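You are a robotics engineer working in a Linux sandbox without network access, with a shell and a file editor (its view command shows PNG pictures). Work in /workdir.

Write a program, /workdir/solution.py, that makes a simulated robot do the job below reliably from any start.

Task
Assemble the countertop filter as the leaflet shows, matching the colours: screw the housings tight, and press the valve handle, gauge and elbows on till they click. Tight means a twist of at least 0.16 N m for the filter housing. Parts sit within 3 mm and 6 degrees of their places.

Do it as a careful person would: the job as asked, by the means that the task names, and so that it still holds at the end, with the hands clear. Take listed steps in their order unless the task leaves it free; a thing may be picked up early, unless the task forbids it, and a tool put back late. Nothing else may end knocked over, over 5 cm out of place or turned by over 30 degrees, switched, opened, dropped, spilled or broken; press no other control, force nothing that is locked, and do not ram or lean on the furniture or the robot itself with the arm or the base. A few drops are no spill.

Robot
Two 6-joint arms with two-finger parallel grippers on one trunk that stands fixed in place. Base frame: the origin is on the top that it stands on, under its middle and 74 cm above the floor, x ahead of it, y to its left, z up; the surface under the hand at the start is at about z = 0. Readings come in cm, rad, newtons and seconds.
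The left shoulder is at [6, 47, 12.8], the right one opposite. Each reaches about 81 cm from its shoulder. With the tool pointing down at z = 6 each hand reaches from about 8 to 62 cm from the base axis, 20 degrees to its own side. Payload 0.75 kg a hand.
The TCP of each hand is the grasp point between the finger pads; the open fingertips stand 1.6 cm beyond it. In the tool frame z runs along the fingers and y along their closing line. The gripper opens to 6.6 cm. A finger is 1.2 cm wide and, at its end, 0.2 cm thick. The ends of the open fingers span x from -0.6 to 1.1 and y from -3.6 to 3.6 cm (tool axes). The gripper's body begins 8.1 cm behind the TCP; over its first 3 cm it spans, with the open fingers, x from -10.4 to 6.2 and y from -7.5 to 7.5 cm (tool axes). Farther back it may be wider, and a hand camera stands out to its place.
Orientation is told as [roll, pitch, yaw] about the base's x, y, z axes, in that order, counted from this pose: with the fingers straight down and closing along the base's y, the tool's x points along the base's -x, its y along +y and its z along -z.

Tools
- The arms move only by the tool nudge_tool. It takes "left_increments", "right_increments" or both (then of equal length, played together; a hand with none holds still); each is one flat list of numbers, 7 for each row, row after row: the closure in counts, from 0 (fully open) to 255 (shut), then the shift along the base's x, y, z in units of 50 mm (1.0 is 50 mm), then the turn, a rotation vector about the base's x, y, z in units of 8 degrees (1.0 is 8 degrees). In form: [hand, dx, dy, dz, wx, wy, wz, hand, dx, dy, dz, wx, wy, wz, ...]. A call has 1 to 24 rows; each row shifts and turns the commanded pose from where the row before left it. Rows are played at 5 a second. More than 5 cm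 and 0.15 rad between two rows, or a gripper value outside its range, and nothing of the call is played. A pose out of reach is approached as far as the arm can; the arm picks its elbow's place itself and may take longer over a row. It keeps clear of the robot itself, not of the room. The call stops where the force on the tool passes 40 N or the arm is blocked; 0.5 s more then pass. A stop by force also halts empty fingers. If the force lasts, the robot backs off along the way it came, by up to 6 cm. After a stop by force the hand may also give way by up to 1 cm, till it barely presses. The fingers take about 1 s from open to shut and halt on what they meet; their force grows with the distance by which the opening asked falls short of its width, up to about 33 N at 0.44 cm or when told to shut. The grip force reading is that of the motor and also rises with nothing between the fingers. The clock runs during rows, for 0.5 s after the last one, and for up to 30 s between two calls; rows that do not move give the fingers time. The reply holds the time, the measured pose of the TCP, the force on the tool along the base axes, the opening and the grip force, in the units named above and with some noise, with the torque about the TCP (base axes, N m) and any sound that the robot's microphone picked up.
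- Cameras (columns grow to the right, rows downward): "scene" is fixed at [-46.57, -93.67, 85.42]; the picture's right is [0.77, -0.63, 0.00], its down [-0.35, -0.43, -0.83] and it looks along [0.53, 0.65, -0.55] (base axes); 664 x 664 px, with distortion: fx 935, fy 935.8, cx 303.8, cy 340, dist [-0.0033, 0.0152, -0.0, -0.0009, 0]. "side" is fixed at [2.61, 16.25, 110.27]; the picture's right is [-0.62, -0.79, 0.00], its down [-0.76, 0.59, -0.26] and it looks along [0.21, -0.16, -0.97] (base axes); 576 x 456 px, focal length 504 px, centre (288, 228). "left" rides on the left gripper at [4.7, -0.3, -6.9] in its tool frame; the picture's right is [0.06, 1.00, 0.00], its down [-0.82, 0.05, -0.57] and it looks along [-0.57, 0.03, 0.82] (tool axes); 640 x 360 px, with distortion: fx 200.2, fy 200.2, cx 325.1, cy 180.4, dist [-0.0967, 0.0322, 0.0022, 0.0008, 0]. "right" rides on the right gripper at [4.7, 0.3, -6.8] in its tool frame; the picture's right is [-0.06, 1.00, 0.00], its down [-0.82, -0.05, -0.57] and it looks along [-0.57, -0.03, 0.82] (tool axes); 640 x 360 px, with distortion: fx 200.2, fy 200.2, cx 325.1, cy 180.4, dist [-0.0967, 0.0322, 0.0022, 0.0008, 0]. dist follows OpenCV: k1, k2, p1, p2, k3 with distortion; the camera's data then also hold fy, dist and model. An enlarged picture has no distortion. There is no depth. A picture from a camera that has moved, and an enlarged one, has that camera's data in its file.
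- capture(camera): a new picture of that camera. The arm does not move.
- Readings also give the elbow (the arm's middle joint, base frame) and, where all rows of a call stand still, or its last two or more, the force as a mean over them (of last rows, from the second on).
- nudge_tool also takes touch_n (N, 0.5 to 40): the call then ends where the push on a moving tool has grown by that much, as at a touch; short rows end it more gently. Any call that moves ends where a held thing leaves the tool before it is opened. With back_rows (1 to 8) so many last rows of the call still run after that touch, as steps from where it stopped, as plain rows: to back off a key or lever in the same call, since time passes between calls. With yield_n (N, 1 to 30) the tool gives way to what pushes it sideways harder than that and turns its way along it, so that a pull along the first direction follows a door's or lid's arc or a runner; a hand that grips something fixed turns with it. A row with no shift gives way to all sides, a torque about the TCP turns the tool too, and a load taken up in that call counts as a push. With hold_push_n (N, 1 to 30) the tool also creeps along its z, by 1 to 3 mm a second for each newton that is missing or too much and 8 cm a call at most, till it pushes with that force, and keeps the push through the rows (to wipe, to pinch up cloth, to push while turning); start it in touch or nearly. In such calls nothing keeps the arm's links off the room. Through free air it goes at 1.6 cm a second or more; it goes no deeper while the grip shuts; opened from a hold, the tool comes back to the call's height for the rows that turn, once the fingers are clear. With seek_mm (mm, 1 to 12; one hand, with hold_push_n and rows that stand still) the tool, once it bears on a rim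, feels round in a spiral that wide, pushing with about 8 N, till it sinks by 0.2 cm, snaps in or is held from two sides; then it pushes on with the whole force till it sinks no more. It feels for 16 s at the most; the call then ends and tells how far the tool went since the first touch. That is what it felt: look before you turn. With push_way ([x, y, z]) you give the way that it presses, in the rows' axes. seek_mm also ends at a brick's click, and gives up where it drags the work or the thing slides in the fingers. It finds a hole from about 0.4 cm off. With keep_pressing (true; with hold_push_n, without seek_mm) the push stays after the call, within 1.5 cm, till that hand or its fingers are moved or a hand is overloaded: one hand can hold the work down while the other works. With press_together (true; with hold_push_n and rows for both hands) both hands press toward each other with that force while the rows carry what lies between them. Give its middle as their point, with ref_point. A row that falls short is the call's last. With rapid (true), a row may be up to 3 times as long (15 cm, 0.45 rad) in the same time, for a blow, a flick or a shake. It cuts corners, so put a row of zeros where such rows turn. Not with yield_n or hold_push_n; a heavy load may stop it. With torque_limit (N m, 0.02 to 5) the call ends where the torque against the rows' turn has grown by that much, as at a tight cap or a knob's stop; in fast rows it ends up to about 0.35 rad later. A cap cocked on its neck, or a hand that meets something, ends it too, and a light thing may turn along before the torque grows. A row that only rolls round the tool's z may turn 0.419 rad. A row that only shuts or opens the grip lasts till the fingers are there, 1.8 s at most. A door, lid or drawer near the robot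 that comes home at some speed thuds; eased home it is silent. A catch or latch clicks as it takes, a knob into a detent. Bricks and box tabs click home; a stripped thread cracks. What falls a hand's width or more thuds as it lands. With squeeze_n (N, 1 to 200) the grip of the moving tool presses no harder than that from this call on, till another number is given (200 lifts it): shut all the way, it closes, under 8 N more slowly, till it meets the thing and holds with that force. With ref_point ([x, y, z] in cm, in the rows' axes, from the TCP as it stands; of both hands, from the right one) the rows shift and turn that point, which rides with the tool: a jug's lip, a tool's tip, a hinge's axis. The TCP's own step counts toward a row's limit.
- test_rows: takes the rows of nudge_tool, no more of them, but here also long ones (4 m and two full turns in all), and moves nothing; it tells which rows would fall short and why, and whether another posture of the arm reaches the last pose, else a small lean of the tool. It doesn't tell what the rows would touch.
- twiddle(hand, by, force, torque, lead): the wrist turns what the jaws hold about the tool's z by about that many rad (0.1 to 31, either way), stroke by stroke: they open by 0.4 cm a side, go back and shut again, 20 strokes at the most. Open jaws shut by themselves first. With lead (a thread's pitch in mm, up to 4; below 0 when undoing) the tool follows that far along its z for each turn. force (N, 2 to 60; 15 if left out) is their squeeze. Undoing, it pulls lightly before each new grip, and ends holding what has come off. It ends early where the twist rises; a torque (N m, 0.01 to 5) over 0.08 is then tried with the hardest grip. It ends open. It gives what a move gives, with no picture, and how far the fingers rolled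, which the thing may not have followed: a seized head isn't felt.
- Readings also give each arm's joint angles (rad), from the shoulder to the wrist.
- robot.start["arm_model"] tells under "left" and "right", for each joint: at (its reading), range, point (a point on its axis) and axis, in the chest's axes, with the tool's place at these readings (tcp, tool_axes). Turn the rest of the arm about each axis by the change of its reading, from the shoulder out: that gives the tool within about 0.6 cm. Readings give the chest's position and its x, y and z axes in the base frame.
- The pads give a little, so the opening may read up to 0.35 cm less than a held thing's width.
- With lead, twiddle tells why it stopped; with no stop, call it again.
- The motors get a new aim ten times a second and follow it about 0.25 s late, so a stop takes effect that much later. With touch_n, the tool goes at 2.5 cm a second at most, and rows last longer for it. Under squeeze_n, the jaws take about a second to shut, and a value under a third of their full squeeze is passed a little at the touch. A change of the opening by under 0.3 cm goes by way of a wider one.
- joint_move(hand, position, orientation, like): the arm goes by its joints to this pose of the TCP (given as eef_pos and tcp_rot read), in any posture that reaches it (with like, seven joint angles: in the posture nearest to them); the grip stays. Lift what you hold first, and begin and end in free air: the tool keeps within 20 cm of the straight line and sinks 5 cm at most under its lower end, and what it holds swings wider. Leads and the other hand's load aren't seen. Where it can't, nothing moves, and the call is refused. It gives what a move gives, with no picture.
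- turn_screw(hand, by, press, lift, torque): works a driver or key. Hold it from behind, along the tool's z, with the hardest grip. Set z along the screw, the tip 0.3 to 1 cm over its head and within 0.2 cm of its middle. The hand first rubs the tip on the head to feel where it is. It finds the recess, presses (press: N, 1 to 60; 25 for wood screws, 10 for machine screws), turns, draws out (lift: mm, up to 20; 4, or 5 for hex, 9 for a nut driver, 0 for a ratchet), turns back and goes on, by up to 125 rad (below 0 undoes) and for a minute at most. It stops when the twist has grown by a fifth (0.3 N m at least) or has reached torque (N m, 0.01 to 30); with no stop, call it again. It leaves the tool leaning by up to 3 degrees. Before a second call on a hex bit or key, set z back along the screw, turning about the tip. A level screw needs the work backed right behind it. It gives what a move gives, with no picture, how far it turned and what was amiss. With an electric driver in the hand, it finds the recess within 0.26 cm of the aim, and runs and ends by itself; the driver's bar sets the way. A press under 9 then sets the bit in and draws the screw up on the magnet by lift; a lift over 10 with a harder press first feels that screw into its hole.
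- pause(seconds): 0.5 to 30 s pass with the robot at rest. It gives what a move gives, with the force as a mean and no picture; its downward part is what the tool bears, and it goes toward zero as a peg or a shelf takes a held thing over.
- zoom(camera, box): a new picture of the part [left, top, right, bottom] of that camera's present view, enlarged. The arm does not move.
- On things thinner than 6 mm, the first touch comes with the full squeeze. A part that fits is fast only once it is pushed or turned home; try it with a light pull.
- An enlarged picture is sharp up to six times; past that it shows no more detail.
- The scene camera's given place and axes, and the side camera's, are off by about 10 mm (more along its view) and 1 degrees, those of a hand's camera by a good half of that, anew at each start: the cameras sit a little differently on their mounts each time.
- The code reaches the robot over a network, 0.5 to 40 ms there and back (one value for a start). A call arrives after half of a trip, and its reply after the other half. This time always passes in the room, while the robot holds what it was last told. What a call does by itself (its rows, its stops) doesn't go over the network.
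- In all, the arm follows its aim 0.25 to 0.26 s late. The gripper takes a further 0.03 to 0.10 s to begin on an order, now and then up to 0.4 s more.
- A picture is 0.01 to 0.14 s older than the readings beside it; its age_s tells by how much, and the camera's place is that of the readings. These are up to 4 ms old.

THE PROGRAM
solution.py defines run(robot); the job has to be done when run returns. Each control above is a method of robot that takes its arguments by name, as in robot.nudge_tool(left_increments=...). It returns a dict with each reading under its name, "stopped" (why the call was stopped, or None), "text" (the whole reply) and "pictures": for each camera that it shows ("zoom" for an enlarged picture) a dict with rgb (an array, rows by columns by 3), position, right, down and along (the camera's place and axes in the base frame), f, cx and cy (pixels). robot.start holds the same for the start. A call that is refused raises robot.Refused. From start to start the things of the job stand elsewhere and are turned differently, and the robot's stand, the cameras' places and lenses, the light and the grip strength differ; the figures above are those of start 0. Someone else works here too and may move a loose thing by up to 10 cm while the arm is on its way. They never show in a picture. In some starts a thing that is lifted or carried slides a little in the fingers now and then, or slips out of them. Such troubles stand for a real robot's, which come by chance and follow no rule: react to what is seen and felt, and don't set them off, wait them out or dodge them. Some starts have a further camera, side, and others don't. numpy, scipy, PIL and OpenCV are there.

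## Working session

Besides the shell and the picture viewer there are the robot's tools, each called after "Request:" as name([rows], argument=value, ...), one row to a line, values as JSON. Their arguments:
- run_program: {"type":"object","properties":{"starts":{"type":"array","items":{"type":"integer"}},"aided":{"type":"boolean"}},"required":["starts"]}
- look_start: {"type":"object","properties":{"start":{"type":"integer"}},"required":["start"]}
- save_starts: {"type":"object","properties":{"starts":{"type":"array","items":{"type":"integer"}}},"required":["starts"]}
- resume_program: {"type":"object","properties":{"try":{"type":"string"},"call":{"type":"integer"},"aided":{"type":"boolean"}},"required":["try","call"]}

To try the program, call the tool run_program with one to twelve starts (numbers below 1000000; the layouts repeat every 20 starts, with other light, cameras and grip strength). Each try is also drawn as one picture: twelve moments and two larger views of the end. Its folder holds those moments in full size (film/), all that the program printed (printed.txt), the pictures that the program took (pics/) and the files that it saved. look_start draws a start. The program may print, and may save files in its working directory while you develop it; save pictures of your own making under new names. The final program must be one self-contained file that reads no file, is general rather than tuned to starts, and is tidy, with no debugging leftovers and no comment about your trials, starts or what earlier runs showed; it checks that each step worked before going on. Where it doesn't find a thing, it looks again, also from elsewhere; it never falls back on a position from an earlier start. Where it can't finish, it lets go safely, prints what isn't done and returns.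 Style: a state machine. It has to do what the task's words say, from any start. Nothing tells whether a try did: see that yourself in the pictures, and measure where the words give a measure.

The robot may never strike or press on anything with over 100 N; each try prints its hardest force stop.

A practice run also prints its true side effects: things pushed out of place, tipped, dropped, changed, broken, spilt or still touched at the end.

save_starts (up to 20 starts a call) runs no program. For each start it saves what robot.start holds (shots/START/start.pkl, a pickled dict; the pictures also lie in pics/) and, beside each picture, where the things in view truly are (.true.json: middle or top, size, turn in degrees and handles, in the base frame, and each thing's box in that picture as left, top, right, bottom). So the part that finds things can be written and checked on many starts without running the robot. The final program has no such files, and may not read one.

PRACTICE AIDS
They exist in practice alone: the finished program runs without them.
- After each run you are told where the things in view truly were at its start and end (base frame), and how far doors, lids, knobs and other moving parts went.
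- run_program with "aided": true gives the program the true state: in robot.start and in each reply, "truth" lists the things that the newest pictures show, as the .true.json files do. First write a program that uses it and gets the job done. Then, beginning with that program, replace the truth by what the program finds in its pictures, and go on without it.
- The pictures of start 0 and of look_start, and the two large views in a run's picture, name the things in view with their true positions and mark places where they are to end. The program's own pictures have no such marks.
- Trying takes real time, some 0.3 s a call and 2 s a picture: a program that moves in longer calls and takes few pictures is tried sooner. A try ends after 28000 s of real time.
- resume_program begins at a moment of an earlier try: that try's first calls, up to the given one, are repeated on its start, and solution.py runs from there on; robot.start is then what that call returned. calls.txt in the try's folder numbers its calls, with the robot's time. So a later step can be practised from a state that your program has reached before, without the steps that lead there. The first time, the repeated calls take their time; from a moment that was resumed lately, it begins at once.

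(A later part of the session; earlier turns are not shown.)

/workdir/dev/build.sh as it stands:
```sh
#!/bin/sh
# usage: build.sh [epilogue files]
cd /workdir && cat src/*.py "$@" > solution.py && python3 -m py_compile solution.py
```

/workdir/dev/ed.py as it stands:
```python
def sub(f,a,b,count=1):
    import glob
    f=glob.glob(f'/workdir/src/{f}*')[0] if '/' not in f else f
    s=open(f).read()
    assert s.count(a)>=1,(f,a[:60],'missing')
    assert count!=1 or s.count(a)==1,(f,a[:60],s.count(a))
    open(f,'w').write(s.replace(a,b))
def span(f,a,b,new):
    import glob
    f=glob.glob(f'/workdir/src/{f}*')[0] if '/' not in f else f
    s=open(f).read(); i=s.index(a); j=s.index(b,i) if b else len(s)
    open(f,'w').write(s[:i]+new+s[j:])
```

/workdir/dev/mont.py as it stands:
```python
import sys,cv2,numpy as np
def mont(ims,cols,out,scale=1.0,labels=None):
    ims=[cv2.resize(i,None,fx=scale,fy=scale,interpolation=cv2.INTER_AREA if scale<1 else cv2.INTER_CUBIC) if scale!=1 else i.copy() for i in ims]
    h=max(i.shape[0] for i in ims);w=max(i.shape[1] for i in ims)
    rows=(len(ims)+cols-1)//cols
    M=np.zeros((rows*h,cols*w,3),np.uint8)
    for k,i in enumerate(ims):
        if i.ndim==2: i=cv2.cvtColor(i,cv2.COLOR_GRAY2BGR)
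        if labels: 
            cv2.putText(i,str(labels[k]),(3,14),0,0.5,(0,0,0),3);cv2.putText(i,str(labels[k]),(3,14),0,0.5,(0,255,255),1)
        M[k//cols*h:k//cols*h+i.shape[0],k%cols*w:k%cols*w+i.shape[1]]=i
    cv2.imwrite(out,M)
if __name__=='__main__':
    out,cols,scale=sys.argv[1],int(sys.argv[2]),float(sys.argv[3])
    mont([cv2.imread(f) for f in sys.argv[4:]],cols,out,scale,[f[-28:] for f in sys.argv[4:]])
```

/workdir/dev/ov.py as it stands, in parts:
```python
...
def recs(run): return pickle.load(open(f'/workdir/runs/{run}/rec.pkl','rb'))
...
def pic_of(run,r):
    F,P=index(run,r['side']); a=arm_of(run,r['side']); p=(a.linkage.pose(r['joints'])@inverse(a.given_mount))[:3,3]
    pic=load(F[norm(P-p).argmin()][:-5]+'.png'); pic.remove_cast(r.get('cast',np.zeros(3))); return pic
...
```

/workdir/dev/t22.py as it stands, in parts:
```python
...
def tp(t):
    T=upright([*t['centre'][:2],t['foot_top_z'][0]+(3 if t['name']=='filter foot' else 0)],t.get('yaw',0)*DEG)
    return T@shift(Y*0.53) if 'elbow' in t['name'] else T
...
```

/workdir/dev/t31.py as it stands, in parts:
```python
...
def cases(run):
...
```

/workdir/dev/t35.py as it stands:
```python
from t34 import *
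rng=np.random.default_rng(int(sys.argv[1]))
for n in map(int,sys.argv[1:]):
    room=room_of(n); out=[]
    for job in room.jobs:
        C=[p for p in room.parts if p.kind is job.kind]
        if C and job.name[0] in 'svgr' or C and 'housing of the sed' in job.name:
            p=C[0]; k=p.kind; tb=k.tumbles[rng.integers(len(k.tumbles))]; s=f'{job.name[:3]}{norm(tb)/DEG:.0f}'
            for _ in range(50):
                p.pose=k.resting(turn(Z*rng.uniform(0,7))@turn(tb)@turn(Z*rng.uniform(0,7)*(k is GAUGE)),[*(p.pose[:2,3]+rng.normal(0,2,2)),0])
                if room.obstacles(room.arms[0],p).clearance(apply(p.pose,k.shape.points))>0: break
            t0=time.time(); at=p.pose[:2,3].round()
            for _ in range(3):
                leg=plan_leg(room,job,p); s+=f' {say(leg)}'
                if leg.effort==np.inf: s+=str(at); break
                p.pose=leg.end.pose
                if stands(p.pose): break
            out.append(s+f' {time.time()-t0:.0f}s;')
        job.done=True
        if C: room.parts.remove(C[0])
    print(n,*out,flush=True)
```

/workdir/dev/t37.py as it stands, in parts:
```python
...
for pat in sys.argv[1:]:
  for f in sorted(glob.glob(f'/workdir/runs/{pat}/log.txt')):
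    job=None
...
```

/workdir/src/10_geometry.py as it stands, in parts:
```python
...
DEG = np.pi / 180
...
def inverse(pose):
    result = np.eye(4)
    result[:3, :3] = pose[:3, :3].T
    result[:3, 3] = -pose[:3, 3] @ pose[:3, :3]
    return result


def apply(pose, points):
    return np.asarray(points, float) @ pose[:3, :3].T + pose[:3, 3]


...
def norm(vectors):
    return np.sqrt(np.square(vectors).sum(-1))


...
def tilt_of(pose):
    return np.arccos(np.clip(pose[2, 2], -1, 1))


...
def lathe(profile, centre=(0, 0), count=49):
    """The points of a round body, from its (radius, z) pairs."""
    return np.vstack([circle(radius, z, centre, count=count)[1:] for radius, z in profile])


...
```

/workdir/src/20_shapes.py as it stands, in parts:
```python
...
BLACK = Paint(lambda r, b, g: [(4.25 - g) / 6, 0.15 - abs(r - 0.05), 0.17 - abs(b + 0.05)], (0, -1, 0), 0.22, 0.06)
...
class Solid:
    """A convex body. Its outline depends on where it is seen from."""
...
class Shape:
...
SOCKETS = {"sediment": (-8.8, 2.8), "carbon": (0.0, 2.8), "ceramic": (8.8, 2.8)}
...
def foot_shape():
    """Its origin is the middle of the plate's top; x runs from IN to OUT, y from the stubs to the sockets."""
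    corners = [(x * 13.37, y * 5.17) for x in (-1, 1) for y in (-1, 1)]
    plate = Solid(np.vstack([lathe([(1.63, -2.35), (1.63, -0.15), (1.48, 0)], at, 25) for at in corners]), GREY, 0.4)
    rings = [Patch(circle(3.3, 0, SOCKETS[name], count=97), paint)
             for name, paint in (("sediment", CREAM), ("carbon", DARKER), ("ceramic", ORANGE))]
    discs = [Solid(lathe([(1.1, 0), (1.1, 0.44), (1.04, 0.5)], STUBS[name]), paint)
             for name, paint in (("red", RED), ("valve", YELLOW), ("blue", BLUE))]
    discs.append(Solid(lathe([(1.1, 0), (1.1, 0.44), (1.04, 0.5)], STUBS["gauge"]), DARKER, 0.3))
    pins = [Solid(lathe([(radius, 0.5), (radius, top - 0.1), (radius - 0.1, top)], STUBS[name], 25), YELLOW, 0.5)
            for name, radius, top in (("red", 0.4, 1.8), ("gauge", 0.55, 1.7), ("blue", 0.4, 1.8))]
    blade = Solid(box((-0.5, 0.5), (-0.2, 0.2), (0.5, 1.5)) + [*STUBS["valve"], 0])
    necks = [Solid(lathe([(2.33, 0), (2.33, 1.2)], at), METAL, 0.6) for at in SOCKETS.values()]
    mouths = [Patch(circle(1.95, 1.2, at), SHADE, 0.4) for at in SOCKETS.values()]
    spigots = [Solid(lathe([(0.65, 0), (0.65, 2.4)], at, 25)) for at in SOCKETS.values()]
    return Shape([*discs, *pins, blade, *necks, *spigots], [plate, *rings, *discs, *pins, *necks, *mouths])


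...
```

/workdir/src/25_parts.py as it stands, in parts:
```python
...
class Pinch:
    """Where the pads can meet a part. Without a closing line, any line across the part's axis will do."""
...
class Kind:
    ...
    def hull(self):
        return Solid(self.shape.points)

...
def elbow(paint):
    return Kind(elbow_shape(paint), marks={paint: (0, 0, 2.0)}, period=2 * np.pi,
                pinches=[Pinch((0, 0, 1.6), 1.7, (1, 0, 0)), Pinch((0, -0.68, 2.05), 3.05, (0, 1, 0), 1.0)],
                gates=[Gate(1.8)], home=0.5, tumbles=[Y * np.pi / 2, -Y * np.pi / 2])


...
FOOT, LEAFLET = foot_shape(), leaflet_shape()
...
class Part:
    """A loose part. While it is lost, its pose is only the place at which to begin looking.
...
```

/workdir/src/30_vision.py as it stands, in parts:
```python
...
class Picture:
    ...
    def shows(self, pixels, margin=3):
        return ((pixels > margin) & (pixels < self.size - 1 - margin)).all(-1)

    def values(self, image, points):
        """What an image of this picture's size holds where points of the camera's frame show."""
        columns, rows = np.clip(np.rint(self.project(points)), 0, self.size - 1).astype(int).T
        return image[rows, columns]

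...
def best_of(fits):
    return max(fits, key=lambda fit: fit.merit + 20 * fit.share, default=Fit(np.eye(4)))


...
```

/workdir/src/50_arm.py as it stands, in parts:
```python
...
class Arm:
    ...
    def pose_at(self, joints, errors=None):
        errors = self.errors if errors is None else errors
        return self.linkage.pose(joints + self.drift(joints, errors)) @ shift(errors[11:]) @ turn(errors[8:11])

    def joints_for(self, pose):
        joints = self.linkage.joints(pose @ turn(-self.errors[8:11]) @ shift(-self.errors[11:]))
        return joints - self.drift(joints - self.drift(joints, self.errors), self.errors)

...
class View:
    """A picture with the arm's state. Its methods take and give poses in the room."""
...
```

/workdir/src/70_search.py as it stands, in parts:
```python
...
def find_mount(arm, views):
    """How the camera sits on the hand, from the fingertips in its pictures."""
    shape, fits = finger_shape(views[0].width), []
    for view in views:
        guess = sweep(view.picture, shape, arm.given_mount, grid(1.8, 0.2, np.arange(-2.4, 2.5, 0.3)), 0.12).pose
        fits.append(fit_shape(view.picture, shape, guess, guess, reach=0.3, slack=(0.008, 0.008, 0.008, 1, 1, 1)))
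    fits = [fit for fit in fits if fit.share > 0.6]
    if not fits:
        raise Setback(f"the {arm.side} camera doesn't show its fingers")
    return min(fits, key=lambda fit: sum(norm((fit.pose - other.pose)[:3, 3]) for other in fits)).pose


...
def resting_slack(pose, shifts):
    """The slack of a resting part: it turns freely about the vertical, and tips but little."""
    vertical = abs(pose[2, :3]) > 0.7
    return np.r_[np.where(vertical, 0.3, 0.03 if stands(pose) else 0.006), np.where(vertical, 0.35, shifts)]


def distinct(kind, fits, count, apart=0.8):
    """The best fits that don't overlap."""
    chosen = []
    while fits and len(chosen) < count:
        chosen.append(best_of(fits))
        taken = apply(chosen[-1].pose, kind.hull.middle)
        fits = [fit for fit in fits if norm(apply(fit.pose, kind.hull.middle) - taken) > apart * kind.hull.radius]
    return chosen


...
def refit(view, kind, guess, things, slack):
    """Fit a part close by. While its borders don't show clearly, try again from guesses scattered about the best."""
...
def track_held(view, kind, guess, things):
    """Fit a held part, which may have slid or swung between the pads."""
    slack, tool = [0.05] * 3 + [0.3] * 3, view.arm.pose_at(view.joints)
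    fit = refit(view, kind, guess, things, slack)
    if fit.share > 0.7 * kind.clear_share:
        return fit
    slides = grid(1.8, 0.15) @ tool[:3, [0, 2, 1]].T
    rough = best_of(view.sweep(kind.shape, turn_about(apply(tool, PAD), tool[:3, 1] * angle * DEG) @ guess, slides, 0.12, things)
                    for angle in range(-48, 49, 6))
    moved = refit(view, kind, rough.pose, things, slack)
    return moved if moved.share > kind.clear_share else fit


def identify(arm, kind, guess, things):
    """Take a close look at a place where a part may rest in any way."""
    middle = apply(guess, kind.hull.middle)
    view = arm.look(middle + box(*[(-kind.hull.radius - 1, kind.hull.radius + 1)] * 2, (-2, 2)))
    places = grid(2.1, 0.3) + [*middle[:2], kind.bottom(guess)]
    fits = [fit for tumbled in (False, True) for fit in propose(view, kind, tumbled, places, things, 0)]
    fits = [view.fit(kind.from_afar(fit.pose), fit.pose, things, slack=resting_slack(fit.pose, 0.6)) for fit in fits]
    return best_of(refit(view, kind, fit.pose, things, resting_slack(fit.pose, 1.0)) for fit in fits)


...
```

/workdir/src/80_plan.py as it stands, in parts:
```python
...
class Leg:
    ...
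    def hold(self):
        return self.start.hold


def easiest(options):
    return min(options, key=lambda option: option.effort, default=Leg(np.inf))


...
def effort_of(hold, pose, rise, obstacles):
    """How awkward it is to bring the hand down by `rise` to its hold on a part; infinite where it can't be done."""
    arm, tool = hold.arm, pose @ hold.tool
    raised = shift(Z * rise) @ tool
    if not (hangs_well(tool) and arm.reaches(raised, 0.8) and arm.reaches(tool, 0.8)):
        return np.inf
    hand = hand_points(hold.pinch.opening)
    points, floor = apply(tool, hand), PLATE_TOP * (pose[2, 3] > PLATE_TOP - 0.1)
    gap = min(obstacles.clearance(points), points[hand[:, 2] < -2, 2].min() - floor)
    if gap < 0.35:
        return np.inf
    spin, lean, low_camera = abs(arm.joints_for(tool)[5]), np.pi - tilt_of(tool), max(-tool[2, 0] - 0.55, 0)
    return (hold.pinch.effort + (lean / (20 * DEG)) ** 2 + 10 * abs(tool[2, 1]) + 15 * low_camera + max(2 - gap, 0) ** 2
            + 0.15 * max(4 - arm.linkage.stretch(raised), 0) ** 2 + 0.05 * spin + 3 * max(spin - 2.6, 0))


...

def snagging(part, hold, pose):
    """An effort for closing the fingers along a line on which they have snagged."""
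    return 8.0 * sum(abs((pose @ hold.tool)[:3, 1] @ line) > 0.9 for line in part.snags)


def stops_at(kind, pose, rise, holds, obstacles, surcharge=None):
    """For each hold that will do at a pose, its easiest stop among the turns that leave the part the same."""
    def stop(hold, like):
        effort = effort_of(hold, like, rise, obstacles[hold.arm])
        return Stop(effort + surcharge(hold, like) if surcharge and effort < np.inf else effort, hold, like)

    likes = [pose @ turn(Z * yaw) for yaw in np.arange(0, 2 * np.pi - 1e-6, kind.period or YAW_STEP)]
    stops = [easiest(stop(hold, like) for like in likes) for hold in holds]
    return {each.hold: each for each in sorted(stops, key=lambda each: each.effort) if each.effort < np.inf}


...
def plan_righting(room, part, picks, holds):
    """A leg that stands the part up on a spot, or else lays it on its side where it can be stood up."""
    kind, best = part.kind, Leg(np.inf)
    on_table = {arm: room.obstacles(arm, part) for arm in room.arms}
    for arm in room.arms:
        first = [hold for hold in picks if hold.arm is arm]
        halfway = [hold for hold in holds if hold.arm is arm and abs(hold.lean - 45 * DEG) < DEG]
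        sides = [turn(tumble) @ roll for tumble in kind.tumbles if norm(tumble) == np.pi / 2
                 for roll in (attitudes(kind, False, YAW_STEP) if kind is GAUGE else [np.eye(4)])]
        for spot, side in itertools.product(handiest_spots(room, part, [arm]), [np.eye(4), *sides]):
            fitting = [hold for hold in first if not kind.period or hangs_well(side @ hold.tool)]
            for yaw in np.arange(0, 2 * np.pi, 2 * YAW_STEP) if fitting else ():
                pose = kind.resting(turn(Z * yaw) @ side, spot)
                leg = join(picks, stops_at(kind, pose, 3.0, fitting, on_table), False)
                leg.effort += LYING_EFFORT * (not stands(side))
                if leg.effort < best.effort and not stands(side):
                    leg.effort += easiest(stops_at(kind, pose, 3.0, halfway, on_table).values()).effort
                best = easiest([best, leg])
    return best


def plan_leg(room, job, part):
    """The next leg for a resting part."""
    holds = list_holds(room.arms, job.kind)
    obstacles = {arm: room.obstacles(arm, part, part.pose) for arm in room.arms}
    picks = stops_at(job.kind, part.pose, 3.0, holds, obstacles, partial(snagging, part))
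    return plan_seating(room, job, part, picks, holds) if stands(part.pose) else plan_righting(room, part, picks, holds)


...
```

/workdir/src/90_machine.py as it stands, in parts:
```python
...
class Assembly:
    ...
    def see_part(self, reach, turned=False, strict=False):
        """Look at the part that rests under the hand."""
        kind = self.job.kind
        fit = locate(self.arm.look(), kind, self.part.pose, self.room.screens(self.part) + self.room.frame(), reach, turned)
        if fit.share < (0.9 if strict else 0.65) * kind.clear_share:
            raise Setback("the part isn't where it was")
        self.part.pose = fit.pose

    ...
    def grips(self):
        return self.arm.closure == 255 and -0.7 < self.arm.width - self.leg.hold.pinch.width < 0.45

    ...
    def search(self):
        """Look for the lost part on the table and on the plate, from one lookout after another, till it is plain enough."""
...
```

```bash
cd /workdir/dev; cat t22.py | head -30; cat t32.py; cat lib.py | head -30
```

```text
from ov import *
def tp(t):
    T=upright([*t['centre'][:2],t['foot_top_z'][0]+(3 if t['name']=='filter foot' else 0)],t.get('yaw',0)*DEG)
    return T@shift(Y*0.53) if 'elbow' in t['name'] else T
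if __name__=='__main__':
  run=sys.argv[1]; R=recs(run); ims=[]
  for r in R:
    if r['kind']!='filter housing': continue
    p=pic_of(run,r); c=inverse(r['camera']); k=HOUSING
    bl=[(s,r['mount']) for s in finger_shape(r['width']).solids]+[(s,c@T) for kk,T in r['placed'] for s in NAMES[kk].screens]+[(s,c@r['foot']) for s in FOOT.solids]
    g=c@r['part']; g[:3,3]*=0.97
    f=fit_shape(p,k.shape,g,g,bl,0.25,[0.05]*3+[0.3]*3); T=r['camera']@f.pose
    if r['what'] in('sight','check'):
        F=[tp(t) for t in r['truth'] if t['name']=='filter foot'][0]
        P=min([inverse(F)@tp(t) for t in r['truth'] if t['name']=='filter housing'],key=lambda T:norm(T[:2,3]-r['place']))
        E=inverse(r['foot'])@T; print(r['n'],r['what'],(E-P)[:3,3],(E[:2,2]/DEG).round(1),round(f.share,2),(inverse(r['mount'])@f.pose)[:3,3])
    else: print(r['n'],r['what'],T[:3,3],(T[:2,2]/DEG).round(1),round(f.share,2),(inverse(r['mount'])@f.pose)[:3,3])
    if r['n'] in map(int,sys.argv[2:]):
        uv=p.project(apply(f.pose,k.shape.points)); m=(uv.min(0)+uv.max(0))/2; h=np.ptp(uv,axis=0).max()/2+8
        ims.append(cv2.resize(cv2.getRectSubPix(draw(p,[(k.shape,f.pose,bl)],sc=3),(int(6*h),int(6*h)),tuple(map(float,3*m))),(500,500)))
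  if ims: mont(ims,3,'/workdir/v/a.png')
from t31 import *
ims=[];lab=[]
for a in sys.argv[1:]:
    if 'start' in a: run=a; C={int(os.path.basename(c[0]).split('_')[0]):c for c in cases(run)}; continue
    f,name,m,arm,things=C[min(C,key=lambda k:abs(k-int(a)))]
    p=load(f); p.remove_cast(arm.cast); kind=KJ[name]
    v=View(arm,p,arm.linkage.joints(p.pose@arm.given_mount),6.6); arm.look=lambda *a:v
    fit=identify(arm,kind,kind.resting(np.eye(4),[*m[:2],0.2]),things)
    c=inverse(v.camera); uv=p.project(apply(c@fit.pose,kind.shape.points)); mm=(uv.min(0)+uv.max(0))/2; h=np.ptp(uv,axis=0).max()+20; sc=300/h
    ims.append(cv2.getRectSubPix(draw(p,[(kind.shape,c@fit.pose,v.blockers(things))],sc=sc),(300,300),tuple(map(float,sc*mm)))); lab.append(f'{a} t{tilt_of(fit.pose)/DEG:.0f} {fit.share:.2f} {fit.shown:.0f} z{kind.bottom(fit.pose):.1f}')
print(*lab,sep='; '); mont(ims,4,'/workdir/v/a.png',labels=lab)
import glob,json,pickle,sys,os,time
import numpy as np
np.set_printoptions(precision=3,suppress=True,linewidth=220)
for _f in sorted(glob.glob('/workdir/src/*.py')): exec(compile(open(_f).read(),_f,'exec'))
sys.path.insert(0,'/workdir/dev')
from mont import mont
def load(f):
    j=json.load(open(f[:-4]+'.json')); j['rgb']=cv2.imread(f)[...,::-1]; p=Picture(j); p.raw=j['rgb']; return p
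def draw(pic,items,im=None,sc=1):
    if im is None: im=cv2.resize(np.ascontiguousarray(np.uint8(np.clip(pic.rgb,0,255))[...,::-1]),None,fx=sc,fy=sc,interpolation=cv2.INTER_CUBIC)
    for shape,pose,bl in items:
        for border,points,px,n in border_samples(pic,shape,pose,bl):
            o,ok=pic.find_border(px,n,border.paint,3)
            for u,k in zip((px+0.5)*sc-0.5,ok&(abs(o)<1.3)): im[int(round(u[1])),int(round(u[0]))]=(0,255,0) if k else (255,0,255)
    return im
def eul(T): return Rotation.from_matrix(T[:3,:3]).as_euler('xyz',degrees=True)
def p6(T): return np.r_[T[:3,3],rotation_vector(T)/DEG]
```

```bash
cd /workdir/dev; cat > t38.py <<'E'
from t22 import *
import types,collections
def view_of(run,r):
    a=types.SimpleNamespace(mount=r['mount'],pose_at=lambda j:r['camera']@r['mount']); return View(a,pic_of(run,r),None,r['width'])
def things_of(r): return [(s,T) for kk,T in r['placed'] for s in NAMES[kk].screens]+[(s,r['foot']) for s in FOOT.solids]
DISC=Solid(lathe([(3.3,-0.2),(3.3,-0.1)],SOCKETS['carbon'],25),BLACK)
def sticky(view,kind,guess,things):
    stay=view.fit(kind.shape,guess,things,reach=0,slack=[0.001]*3+[0.005]*3); free=track_held(view,kind,guess,things)
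    return replace(stay,pose=guess) if free.share<stay.share+0.06 else free
V={'old':lambda v,k,g,t,r:track_held(v,k,g,t),'disc':lambda v,k,g,t,r:track_held(v,k,g,t+[(DISC,r['foot'])]),'stick':lambda v,k,g,t,r:sticky(v,k,g,t),'both':lambda v,k,g,t,r:sticky(v,k,g,t+[(DISC,r['foot'])])}
if __name__=='__main__':
  key=sys.argv[1]; V={k:V[k] for k in sys.argv[2].split(',')}; D=collections.defaultdict(list)
  for run in [os.path.basename(d) for p in sys.argv[3:] for d in sorted(glob.glob('/workdir/runs/'+p))]:
    H=None
    for r in recs(run):
        if key not in r['kind']: continue
        tool=r['camera']@r['mount']; k=NAMES[r['kind']]
        if r['what']=='held': H={n:inverse(tool)@r['part'] for n in V}
        if r['what']=='sight' and H and r['width']>0.5:
            v=view_of(run,r); F=[tp(t) for t in r['truth'] if t['name']=='filter foot']; P=[inverse(F[0])@tp(t) for t in r['truth'] if t['name']==r['kind'] and F]
            for n,f in V.items():
                fit=f(v,k,tool@H[n],things_of(r),r); H[n]=inverse(tool)@fit.pose
                if P: T=min(P,key=lambda T:norm(T[:2,3]-r['place'])); e=(inverse(r['foot'])@fit.pose-T)[:3,3]; D[r['kind'],n].append((norm(e[:2]),e[2],fit.share,run,r['n']))
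  for k,v in sorted(D.items()):
    e,z,s=(np.array([x[i] for x in v]) for i in range(3))
    print(*k,len(v),'xy',np.percentile(e,[50,90,99]).round(2),'z',np.percentile(z,[1,50,99]).round(2),'sh',np.percentile(s,[1,10,50]).round(2),'|',*[f'{x[3][-4:]}:{x[4]}' for x in v if x[0]>0.25][:12])
E
time python3 t38.py carbon old,disc,stick,both '023*' '025*' & python3 t38.py housing old,stick '023*' '025*'; wait
```

```text
filter housing old 159 xy [0.12 0.22 0.32] z [-0.13 -0.01  0.4 ] sh [0.45 0.56 0.66] | art1:127 art2:140 art8:111 art8:115 art9:129 art9:131 art9:141
filter housing stick 159 xy [0.11 0.2  0.29] z [-0.13 -0.03  0.42] sh [0.41 0.53 0.66] | art1:127 art8:111 art2:135 art9:129 art9:139 art9:141
carbon cartridge both 76 xy [0.1  0.57 0.77] z [0.03 0.11 0.56] sh [0.58 0.82 0.88] | rt14:109 rt14:111 rt14:113 rt14:141 rt14:143 rt14:145 rt14:192 rt14:194 rt14:196 rt14:206 rt14:208 rt14:210
carbon cartridge disc 76 xy [0.12 0.54 0.72] z [-0.09  0.12  0.5 ] sh [0.59 0.83 0.88] | rt14:109 rt14:111 rt14:113 rt14:141 rt14:143 rt14:145 rt14:192 rt14:194 rt14:196 rt14:206 rt14:208 rt14:210
carbon cartridge old 76 xy [0.13 1.58 2.07] z [-0.09  0.11  1.45] sh [0.51 0.59 0.78] | rt14:105 rt14:107 rt14:109 rt14:111 rt14:113 rt14:137 rt14:139 rt14:141 rt14:143 rt14:145 rt14:188 rt14:190
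carbon cartridge stick 76 xy [0.12 1.74 2.46] z [0.03 0.11 1.73] sh [0.46 0.55 0.79] | rt14:105 rt14:107 rt14:109 rt14:111 rt14:113 rt14:141 rt14:143 rt14:145 rt14:188 rt14:190 rt14:192 rt14:194
real	1m31.983s
user	1m30.932s
sys	0m0.238s
```

```bash
cd /workdir/dev; python3 - <<'E'
from ed import *
sub('20','''    return Shape([*discs, *pins, blade, *necks, *spigots], [plate''','''    dark_socket = Solid(lathe([(3.3, -0.2), (3.3, -0.1)], SOCKETS["carbon"], 25), BLACK)
    return Shape([*discs, *pins, blade, *necks, *spigots, dark_socket], [plate''')
sub('70','''    """Fit a held part, which may have slid or swung between the pads."""
    slack, tool = [0.05] * 3 + [0.3] * 3, view.arm.pose_at(view.joints)
    fit = refit(view, kind, guess, things, slack)
''','''    """Fit a held part. It counts as having slid or swung between the pads only where that fits plainly better."""
    slack, tool = [0.05] * 3 + [0.3] * 3, view.arm.pose_at(view.joints)
    still, fit = view.fit(kind.shape, guess, things, reach=0, slack=[1e-4] * 6), refit(view, kind, guess, things, slack)
    if fit.share < still.share + 0.06:
        fit = still
''')
E
grep -n -A12 "^SEARCH valve handle call 45" ../runs/025_start9/log.txt | cut -c1-140; ls ../runs/025_start9/pics/*zoom.png | tr '\n' ' ' | sed 's#../runs/025_start9/pics/##g'; cat t31.py | head -20
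```

```text
259:SEARCH valve handle call 452 t 894 real 1126
260-   identify [ 48.03 -51.67   0.91] -> [ 48.09 -51.6    0.57] tilt 2 sh 0.95 3s
261-PLAN valve handle call 455 t 898 real 1136
262-   plan right w 4.4 lean 5 eff 3.9=1.6+2.3 from [ 48.1 -51.6  -0.2] to SEAT[33.5 -2.2  3.5]
263-APPROACH valve handle call 455 t 898 real 1136
264-   457 part [ 48.07 -51.57  -0.23] tilt[ 1.  -1.9] yaw -149.6 sh 0.19 miss [ 0.28 -0.04  4.7 ]
265-valve handle, approach: the part isn't where it was
266-RECOVER valve handle call 457 t 904 real 1141
267:SEARCH valve handle call 459 t 907 real 1143
268-   identify [ 38.96 -50.96   1.01] -> [ 38.48 -51.46   1.25] tilt 180 sh 0.90 2s
269-PLAN valve handle call 462 t 911 real 1151
270-   plan right w 4.4 lean -135 eff 36.8=9.1+6.8 from [ 38.5 -51.5   2. ] to [ 38.7 -41.6   0.6]
271-APPROACH valve handle call 462 t 911 real 1151
272-   464 part [ 38.33 -51.55   1.75] tilt[ 0.1 -0.1] yaw -93.9 sh 0.64 miss [ 3.44 -0.44  3.65]
273-GRASP valve handle call 464 t 916 real 1155
274-   466 part [ 38.56 -51.78   1.53] tilt[ 0.2 -0. ] yaw -56.2 sh 0.71 miss [ 1.28 -0.07  1.79]
275-   468 part [ 38.57 -51.76   1.55] tilt[0.3 0. ] yaw -30.6 sh 0.68 miss [ 1.41 -0.13  1.3 ]
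276-   470 part [ 38.8  -52.48   1.28] tilt[0.3 0.1] yaw -15.9 sh 0.71 miss [-0.07 -0.22  0.84]
277-   472 part [ 38.8  -52.45   1.25] tilt[0.3 0.1] yaw -5.7 sh 0.70 miss [-0.13 -0.26  0.79]
278-   474 part [ 38.81 -52.57   1.19] tilt[0.3 0.1] yaw 5.0 sh 0.68 miss [-0.08 -0.33  0.84]
279-   ! 475 stopped in row 4 (right hand): the force on the tool passed its limit at 41 N (the readings are from after the stop); the comma
038_zoom.png 430_zoom.png 484_zoom.png 502_zoom.png 510_zoom.png 644_zoom.png 677_zoom.png 695_zoom.png from ov import *
import re
KJ={'valve':HANDLE,'gauge':GAUGE,'red':ELBOWS['red'],'blue':ELBOWS['blue'],'housing':HOUSING,**CARTRIDGES}
def cases(run):
    n,room,views,things=prep(run); Z_=sorted(glob.glob(f'/workdir/runs/{run}/pics/*_zoom.png'),key=lambda f:int(os.path.basename(f).split('_')[0])); L=[]
    for l in open(f'/workdir/runs/{run}/log.txt'):
        if l.startswith('SEARCH'): name=l.split()[1]
        if l.startswith('   identify'): L.append((name,np.array(re.findall(r'-?\d+\.\d*',l)[:3],float)))
    for f,(name,m) in zip(Z_,L):
        k=int(os.path.basename(f).split('_')[0]); side=None
        while not side: k-=1; side=[s for s in('left','right') if os.path.exists(f'/workdir/runs/{run}/pics/{k:03d}_{s}.png')]
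        arm=room.arms[side[0]=='right']
        yield f,name,m,arm,things
if __name__=='__main__':
  ims=[]; seen=[]; lab=[]
  for run in sys.argv[3:]:
    for f,name,m,arm,things in cases(run):
        if name not in sys.argv[1] or sum(norm(m-o)<2.5 for r,o in seen if r==run)>=int(sys.argv[2]): continue
        p=load(f); p.remove_cast(arm.cast); kind=KJ[name]
        if kind is GAUGE and YELLOW.covers(p.logs,strict=True)[60:-60,160:-160].sum()<30: continue
```

```bash
cd /workdir/dev; python3 t32.py 025_start9 430 484 502 510 644 677 695; cp ../v/a.png ../v/b.png; python3 ov.py 025_start9 336 339 402 404 406 464
```

```text
430 t90 0.95 147 z-0.0; 484 t90 0.97 150 z-0.0; 502 t2 0.97 149 z-0.1; 510 t180 0.90 60 z0.5; 644 t90 0.90 152 z0.3; 677 t90 0.89 162 z0.3; 695 t1 0.98 159 z-0.2
```

View /workdir/v/b.png

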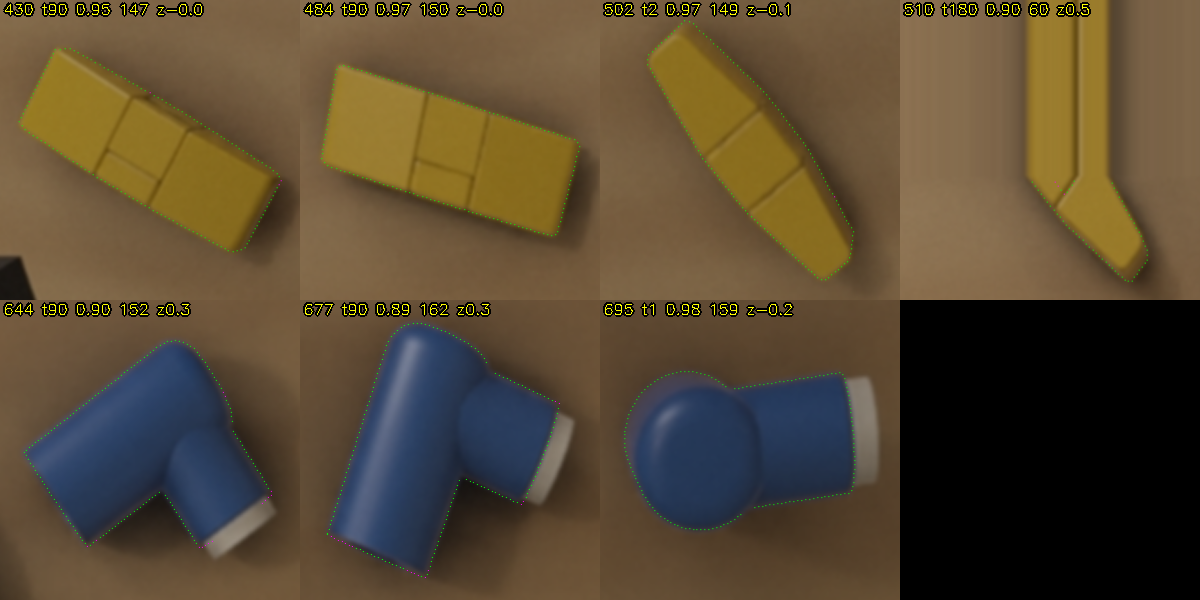

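View /workdir/v/a.png

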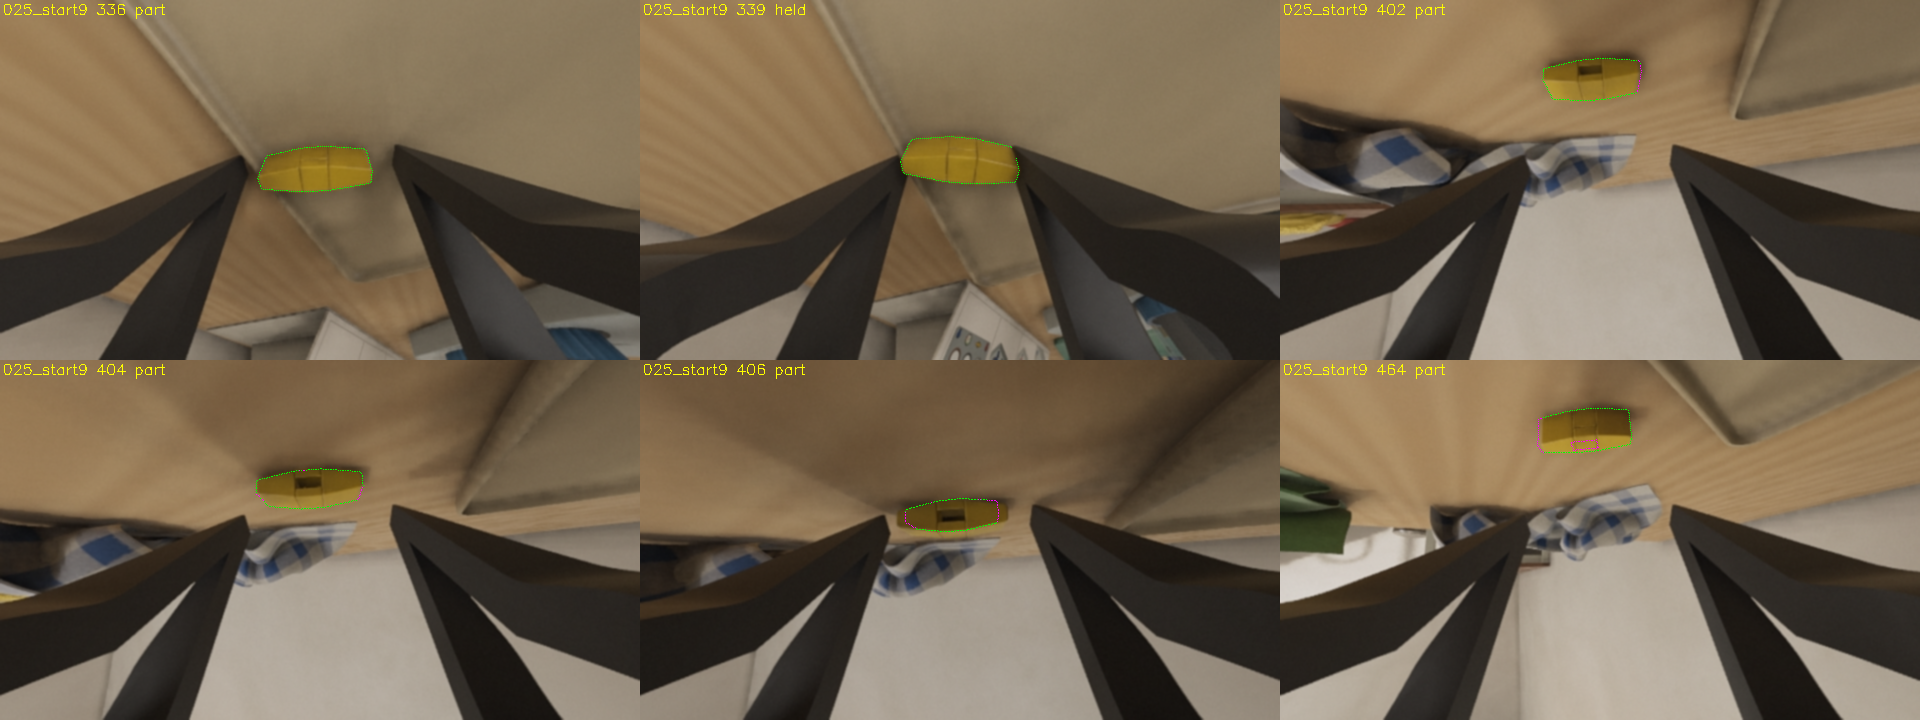

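```bash
cd /workdir/dev; cat ../runs/0[12]*/log.txt | grep -a " held w" | awk '{print $4}' | sort -n | uniq -c | awk '{printf "%s:%s ", $2,$1}'; echo; python3 - <<'E'
import re,glob,collections,numpy as np
D=collections.defaultdict(list)
for f in glob.glob('/workdir/runs/02[035]*/log.txt'):
    L=open(f).read().split('\n')
    for a,b in zip(L,L[1:]):
        m=re.match(r'APPROACH (\w+)',a); n=re.search(r' part .* sh (\S+)',b)
        if m and n: D[m.group(1)].append(float(n.group(1)))
for k,v in D.items(): print(k,sorted(v)[:9],len(v))
E
grep -h "right_width\|left_width" -m3 ../runs/025_start2/calls.txt | head -3; sed -n 150,156p ../runs/025_start2/calls.txt | cut -c1-200
```

```text
0.0:3 0.98:1 1.16:1 1.18:4 1.19:1 1.58:1 1.6:1 1.61:5 1.62:2 1.63:6 2.6:1 2.64:2 3.42:1 3.44:2 3.45:1 3.47:2 3.48:4 3.49:3 3.5:4 3.51:3 3.52:4 3.53:7 3.54:1 3.56:1 3.57:2 3.84:9 3.88:2 4.28:6 4.29:4 4.3:1 4.31:1 4.65:1 5.22:1 5.24:3 5.25:1 5.26:1 5.27:4 5.28:5 5.29:3 5.31:4 5.32:2 5.33:2 5.66:1 6.26:1 
sediment [0.85, 0.87, 0.87, 0.88, 0.89, 0.89, 0.91, 0.92] 8
carbon [0.63, 0.87, 0.88, 0.92, 0.93, 0.93, 0.93, 0.93, 0.94] 15
ceramic [0.91, 0.91, 0.91, 0.92, 0.92, 0.92, 0.92, 0.92, 0.93] 11
housing [0.17, 0.76, 0.77, 0.77, 0.8, 0.81, 0.81, 0.82, 0.82] 26
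valve [0.19, 0.43, 0.64, 0.75, 0.83, 0.85, 0.89, 0.9, 0.91] 19
gauge [0.15, 0.89, 0.89, 0.9, 0.91, 0.93, 0.95, 0.95, 0.95] 17
red [0.83, 0.84, 0.87, 0.9, 0.92, 0.93, 0.94, 0.94, 0.94] 9
blue [0.7, 0.7, 0.71, 0.71, 0.72, 0.76, 0.79, 0.79, 0.89] 14
150 229.8 s nudge_tool
151 231.1 s nudge_tool
152 236.7 s nudge_tool
153 241.2 s nudge_tool
154 242.5 s nudge_tool
155 247.8 s nudge_tool
156 252.6 s nudge_tool
```

```bash
cd /workdir/dev; python3 - <<'E'
from t31 import *
C=list(cases('025_start14'))
print([(int(os.path.basename(c[0]).split('_')[0]),c[2][:2].round().tolist()) for c in C if norm(c[2][:2]-[31,-17])<4.5])
E
```

```text
[(324, [32.0, -18.0]), (326, [32.0, -13.0]), (335, [29.0, -16.0]), (338, [30.0, -17.0]), (340, [29.0, -20.0]), (345, [29.0, -20.0]), (352, [29.0, -15.0]), (394, [32.0, -18.0]), (395, [32.0, -14.0]), (409, [32.0, -19.0]), (414, [29.0, -21.0]), (461, [31.0, -18.0]), (462, [32.0, -14.0]), (467, [30.0, -15.0]), (472, [29.0, -16.0]), (477, [30.0, -16.0]), (520, [29.0, -16.0]), (523, [34.0, -15.0]), (526, [32.0, -18.0]), (527, [29.0, -15.0]), (530, [30.0, -18.0])]
```

```bash
cd /workdir/dev; python3 t32.py 025_start14 324 335 338 340 345 409 462 530
```

```text
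324 t90 0.49 89 z0.1; 335 t90 0.47 46 z0.3; 338 t1 0.34 60 z0.3; 340 t90 0.29 72 z0.3; 345 t90 0.36 59 z0.3; 409 t90 0.48 49 z0.5; 462 t0 0.53 60 z0.4; 530 t90 0.66 134 z0.1
```

View /workdir/v/a.png

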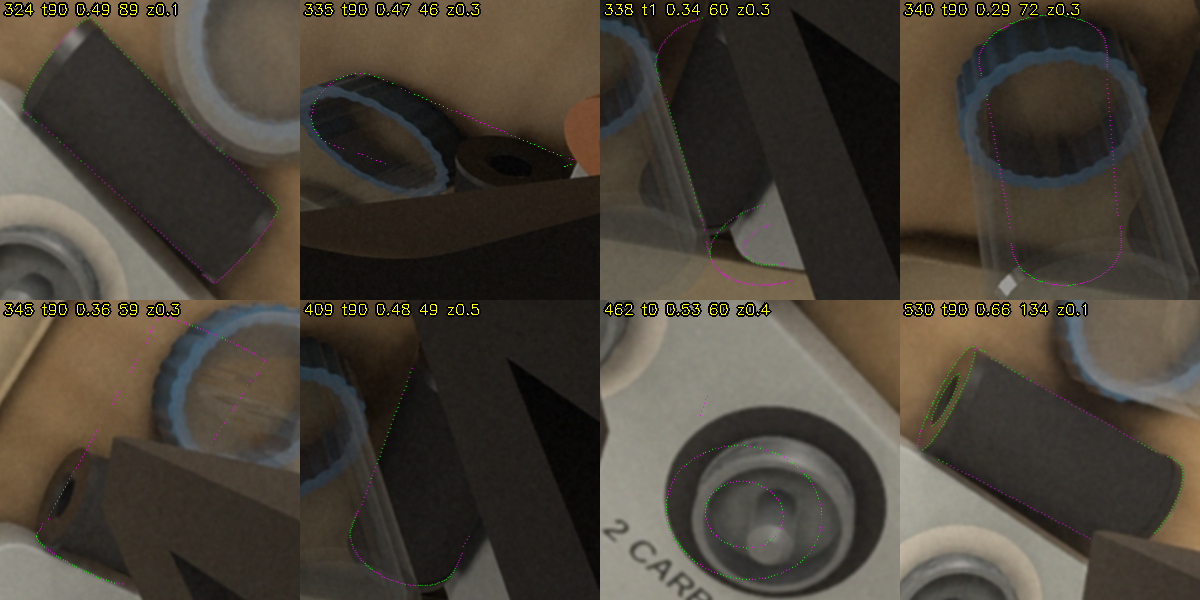

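```bash
cd /workdir/dev; python3 - <<'E'
from ed import *
sub('25','Pinch((0, -0.68, 2.05), 3.05, (0, 1, 0), 1.0)','Pinch((0, -0.53, 2.05), 2.75, (0, 1, 0), 1.0)')
sub('90','-0.7 < self.arm.width - self.leg.hold.pinch.width < 0.45','-0.5 < self.arm.width - self.leg.hold.pinch.width < 0.16')
sub('90','(0.9 if strict else 0.65)','(1 if strict else 0.65)')
sub('70','''        fits = [fit for fit in fits if norm(apply(fit.pose, kind.hull.middle) - taken) > apart * kind.hull.radius]
''','''        fits = [fit for fit in fits
                if fit is not chosen[-1] and norm(apply(fit.pose, kind.hull.middle) - taken) >= apart * kind.hull.radius]
''')
sub('70','''    """Take a close look at a place where a part may rest in any way."""''','''    """Take a close look at a place where a part may rest in any way. A part that is partly hidden counts less."""''')
sub('70','''    return best_of(refit(view, kind, fit.pose, things, resting_slack(fit.pose, 1.0)) for fit in fits)
''','''    fit = best_of(refit(view, kind, fit.pose, things, resting_slack(fit.pose, 1.0)) for fit in fits)
    return replace(fit, shown=fit.shown * min(view.shows(apply(fit.pose, kind.shape.points), things).mean() / 0.85, 1))
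''')
sub('80','''    spin, lean, low_camera = abs(arm.joints_for(tool)[5]), np.pi - tilt_of(tool), max(-tool[2, 0] - 0.55, 0)
    return (hold.pinch.effort + (lean / (20 * DEG)) ** 2 + 10 * abs(tool[2, 1]) + 15 * low_camera + max(2 - gap, 0) ** 2
''','''    spin, lean = abs(arm.joints_for(tool)[5]), np.pi - tilt_of(tool)
    return (hold.pinch.effort + (lean / (20 * DEG)) ** 2 + 10 * abs(tool[2, 1]) + max(2 - gap, 0) ** 2
''')
span('80','def snagging','def stops_at','''def pick_risk(part, hold, pose):
    """An effort for a camera that is too low to judge a grip, and for a closing line on which the fingers have snagged."""
    tool = pose @ hold.tool
    return 25 * max(-tool[2, 0] - 0.5, 0) + 8 * sum(abs(tool[:3, 1] @ line) > 0.9 for line in part.snags)


''')
sub('80','partial(snagging, part)','partial(pick_risk, part)')
sub('80','easiest(stops_at(kind, pose, 3.0, halfway, on_table).values()).effort','easiest(stops_at(kind, pose, 3.0, halfway, on_table, partial(pick_risk, Part(kind))).values()).effort')
E
python3 t32.py 025_start9 430 484 502 510 644 677 695 025_start14 324 462 530; python3 t35.py 9 3; ./build.sh dev/e_log.py
```

```text
430 t90 0.95 147 z-0.0; 484 t90 0.97 150 z-0.0; 502 t2 0.97 149 z-0.1; 510 t180 0.44 29 z0.5; 644 t90 0.90 152 z0.3; 677 t90 0.89 162 z0.3; 695 t1 0.98 159 z-0.2; 324 t90 0.49 89 z0.1; 462 t0 0.31 36 z0.4; 530 t90 0.63 128 z0.1
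9 sed90 l45>:10 5s; hou180 r142_:31 r45>:10 10s; val180 r-135w_:40 r45w>:14 1s; gau90 l45>:10 1s; red90 l52w>:14 1s;
3 sed90 l52>:10 2s; hou180 r142_:31 r45>:10 6s; val180 None[ 16. -37.] 0s; gau55 l24>:5 1s; red90 l45w>:12 1s;
```

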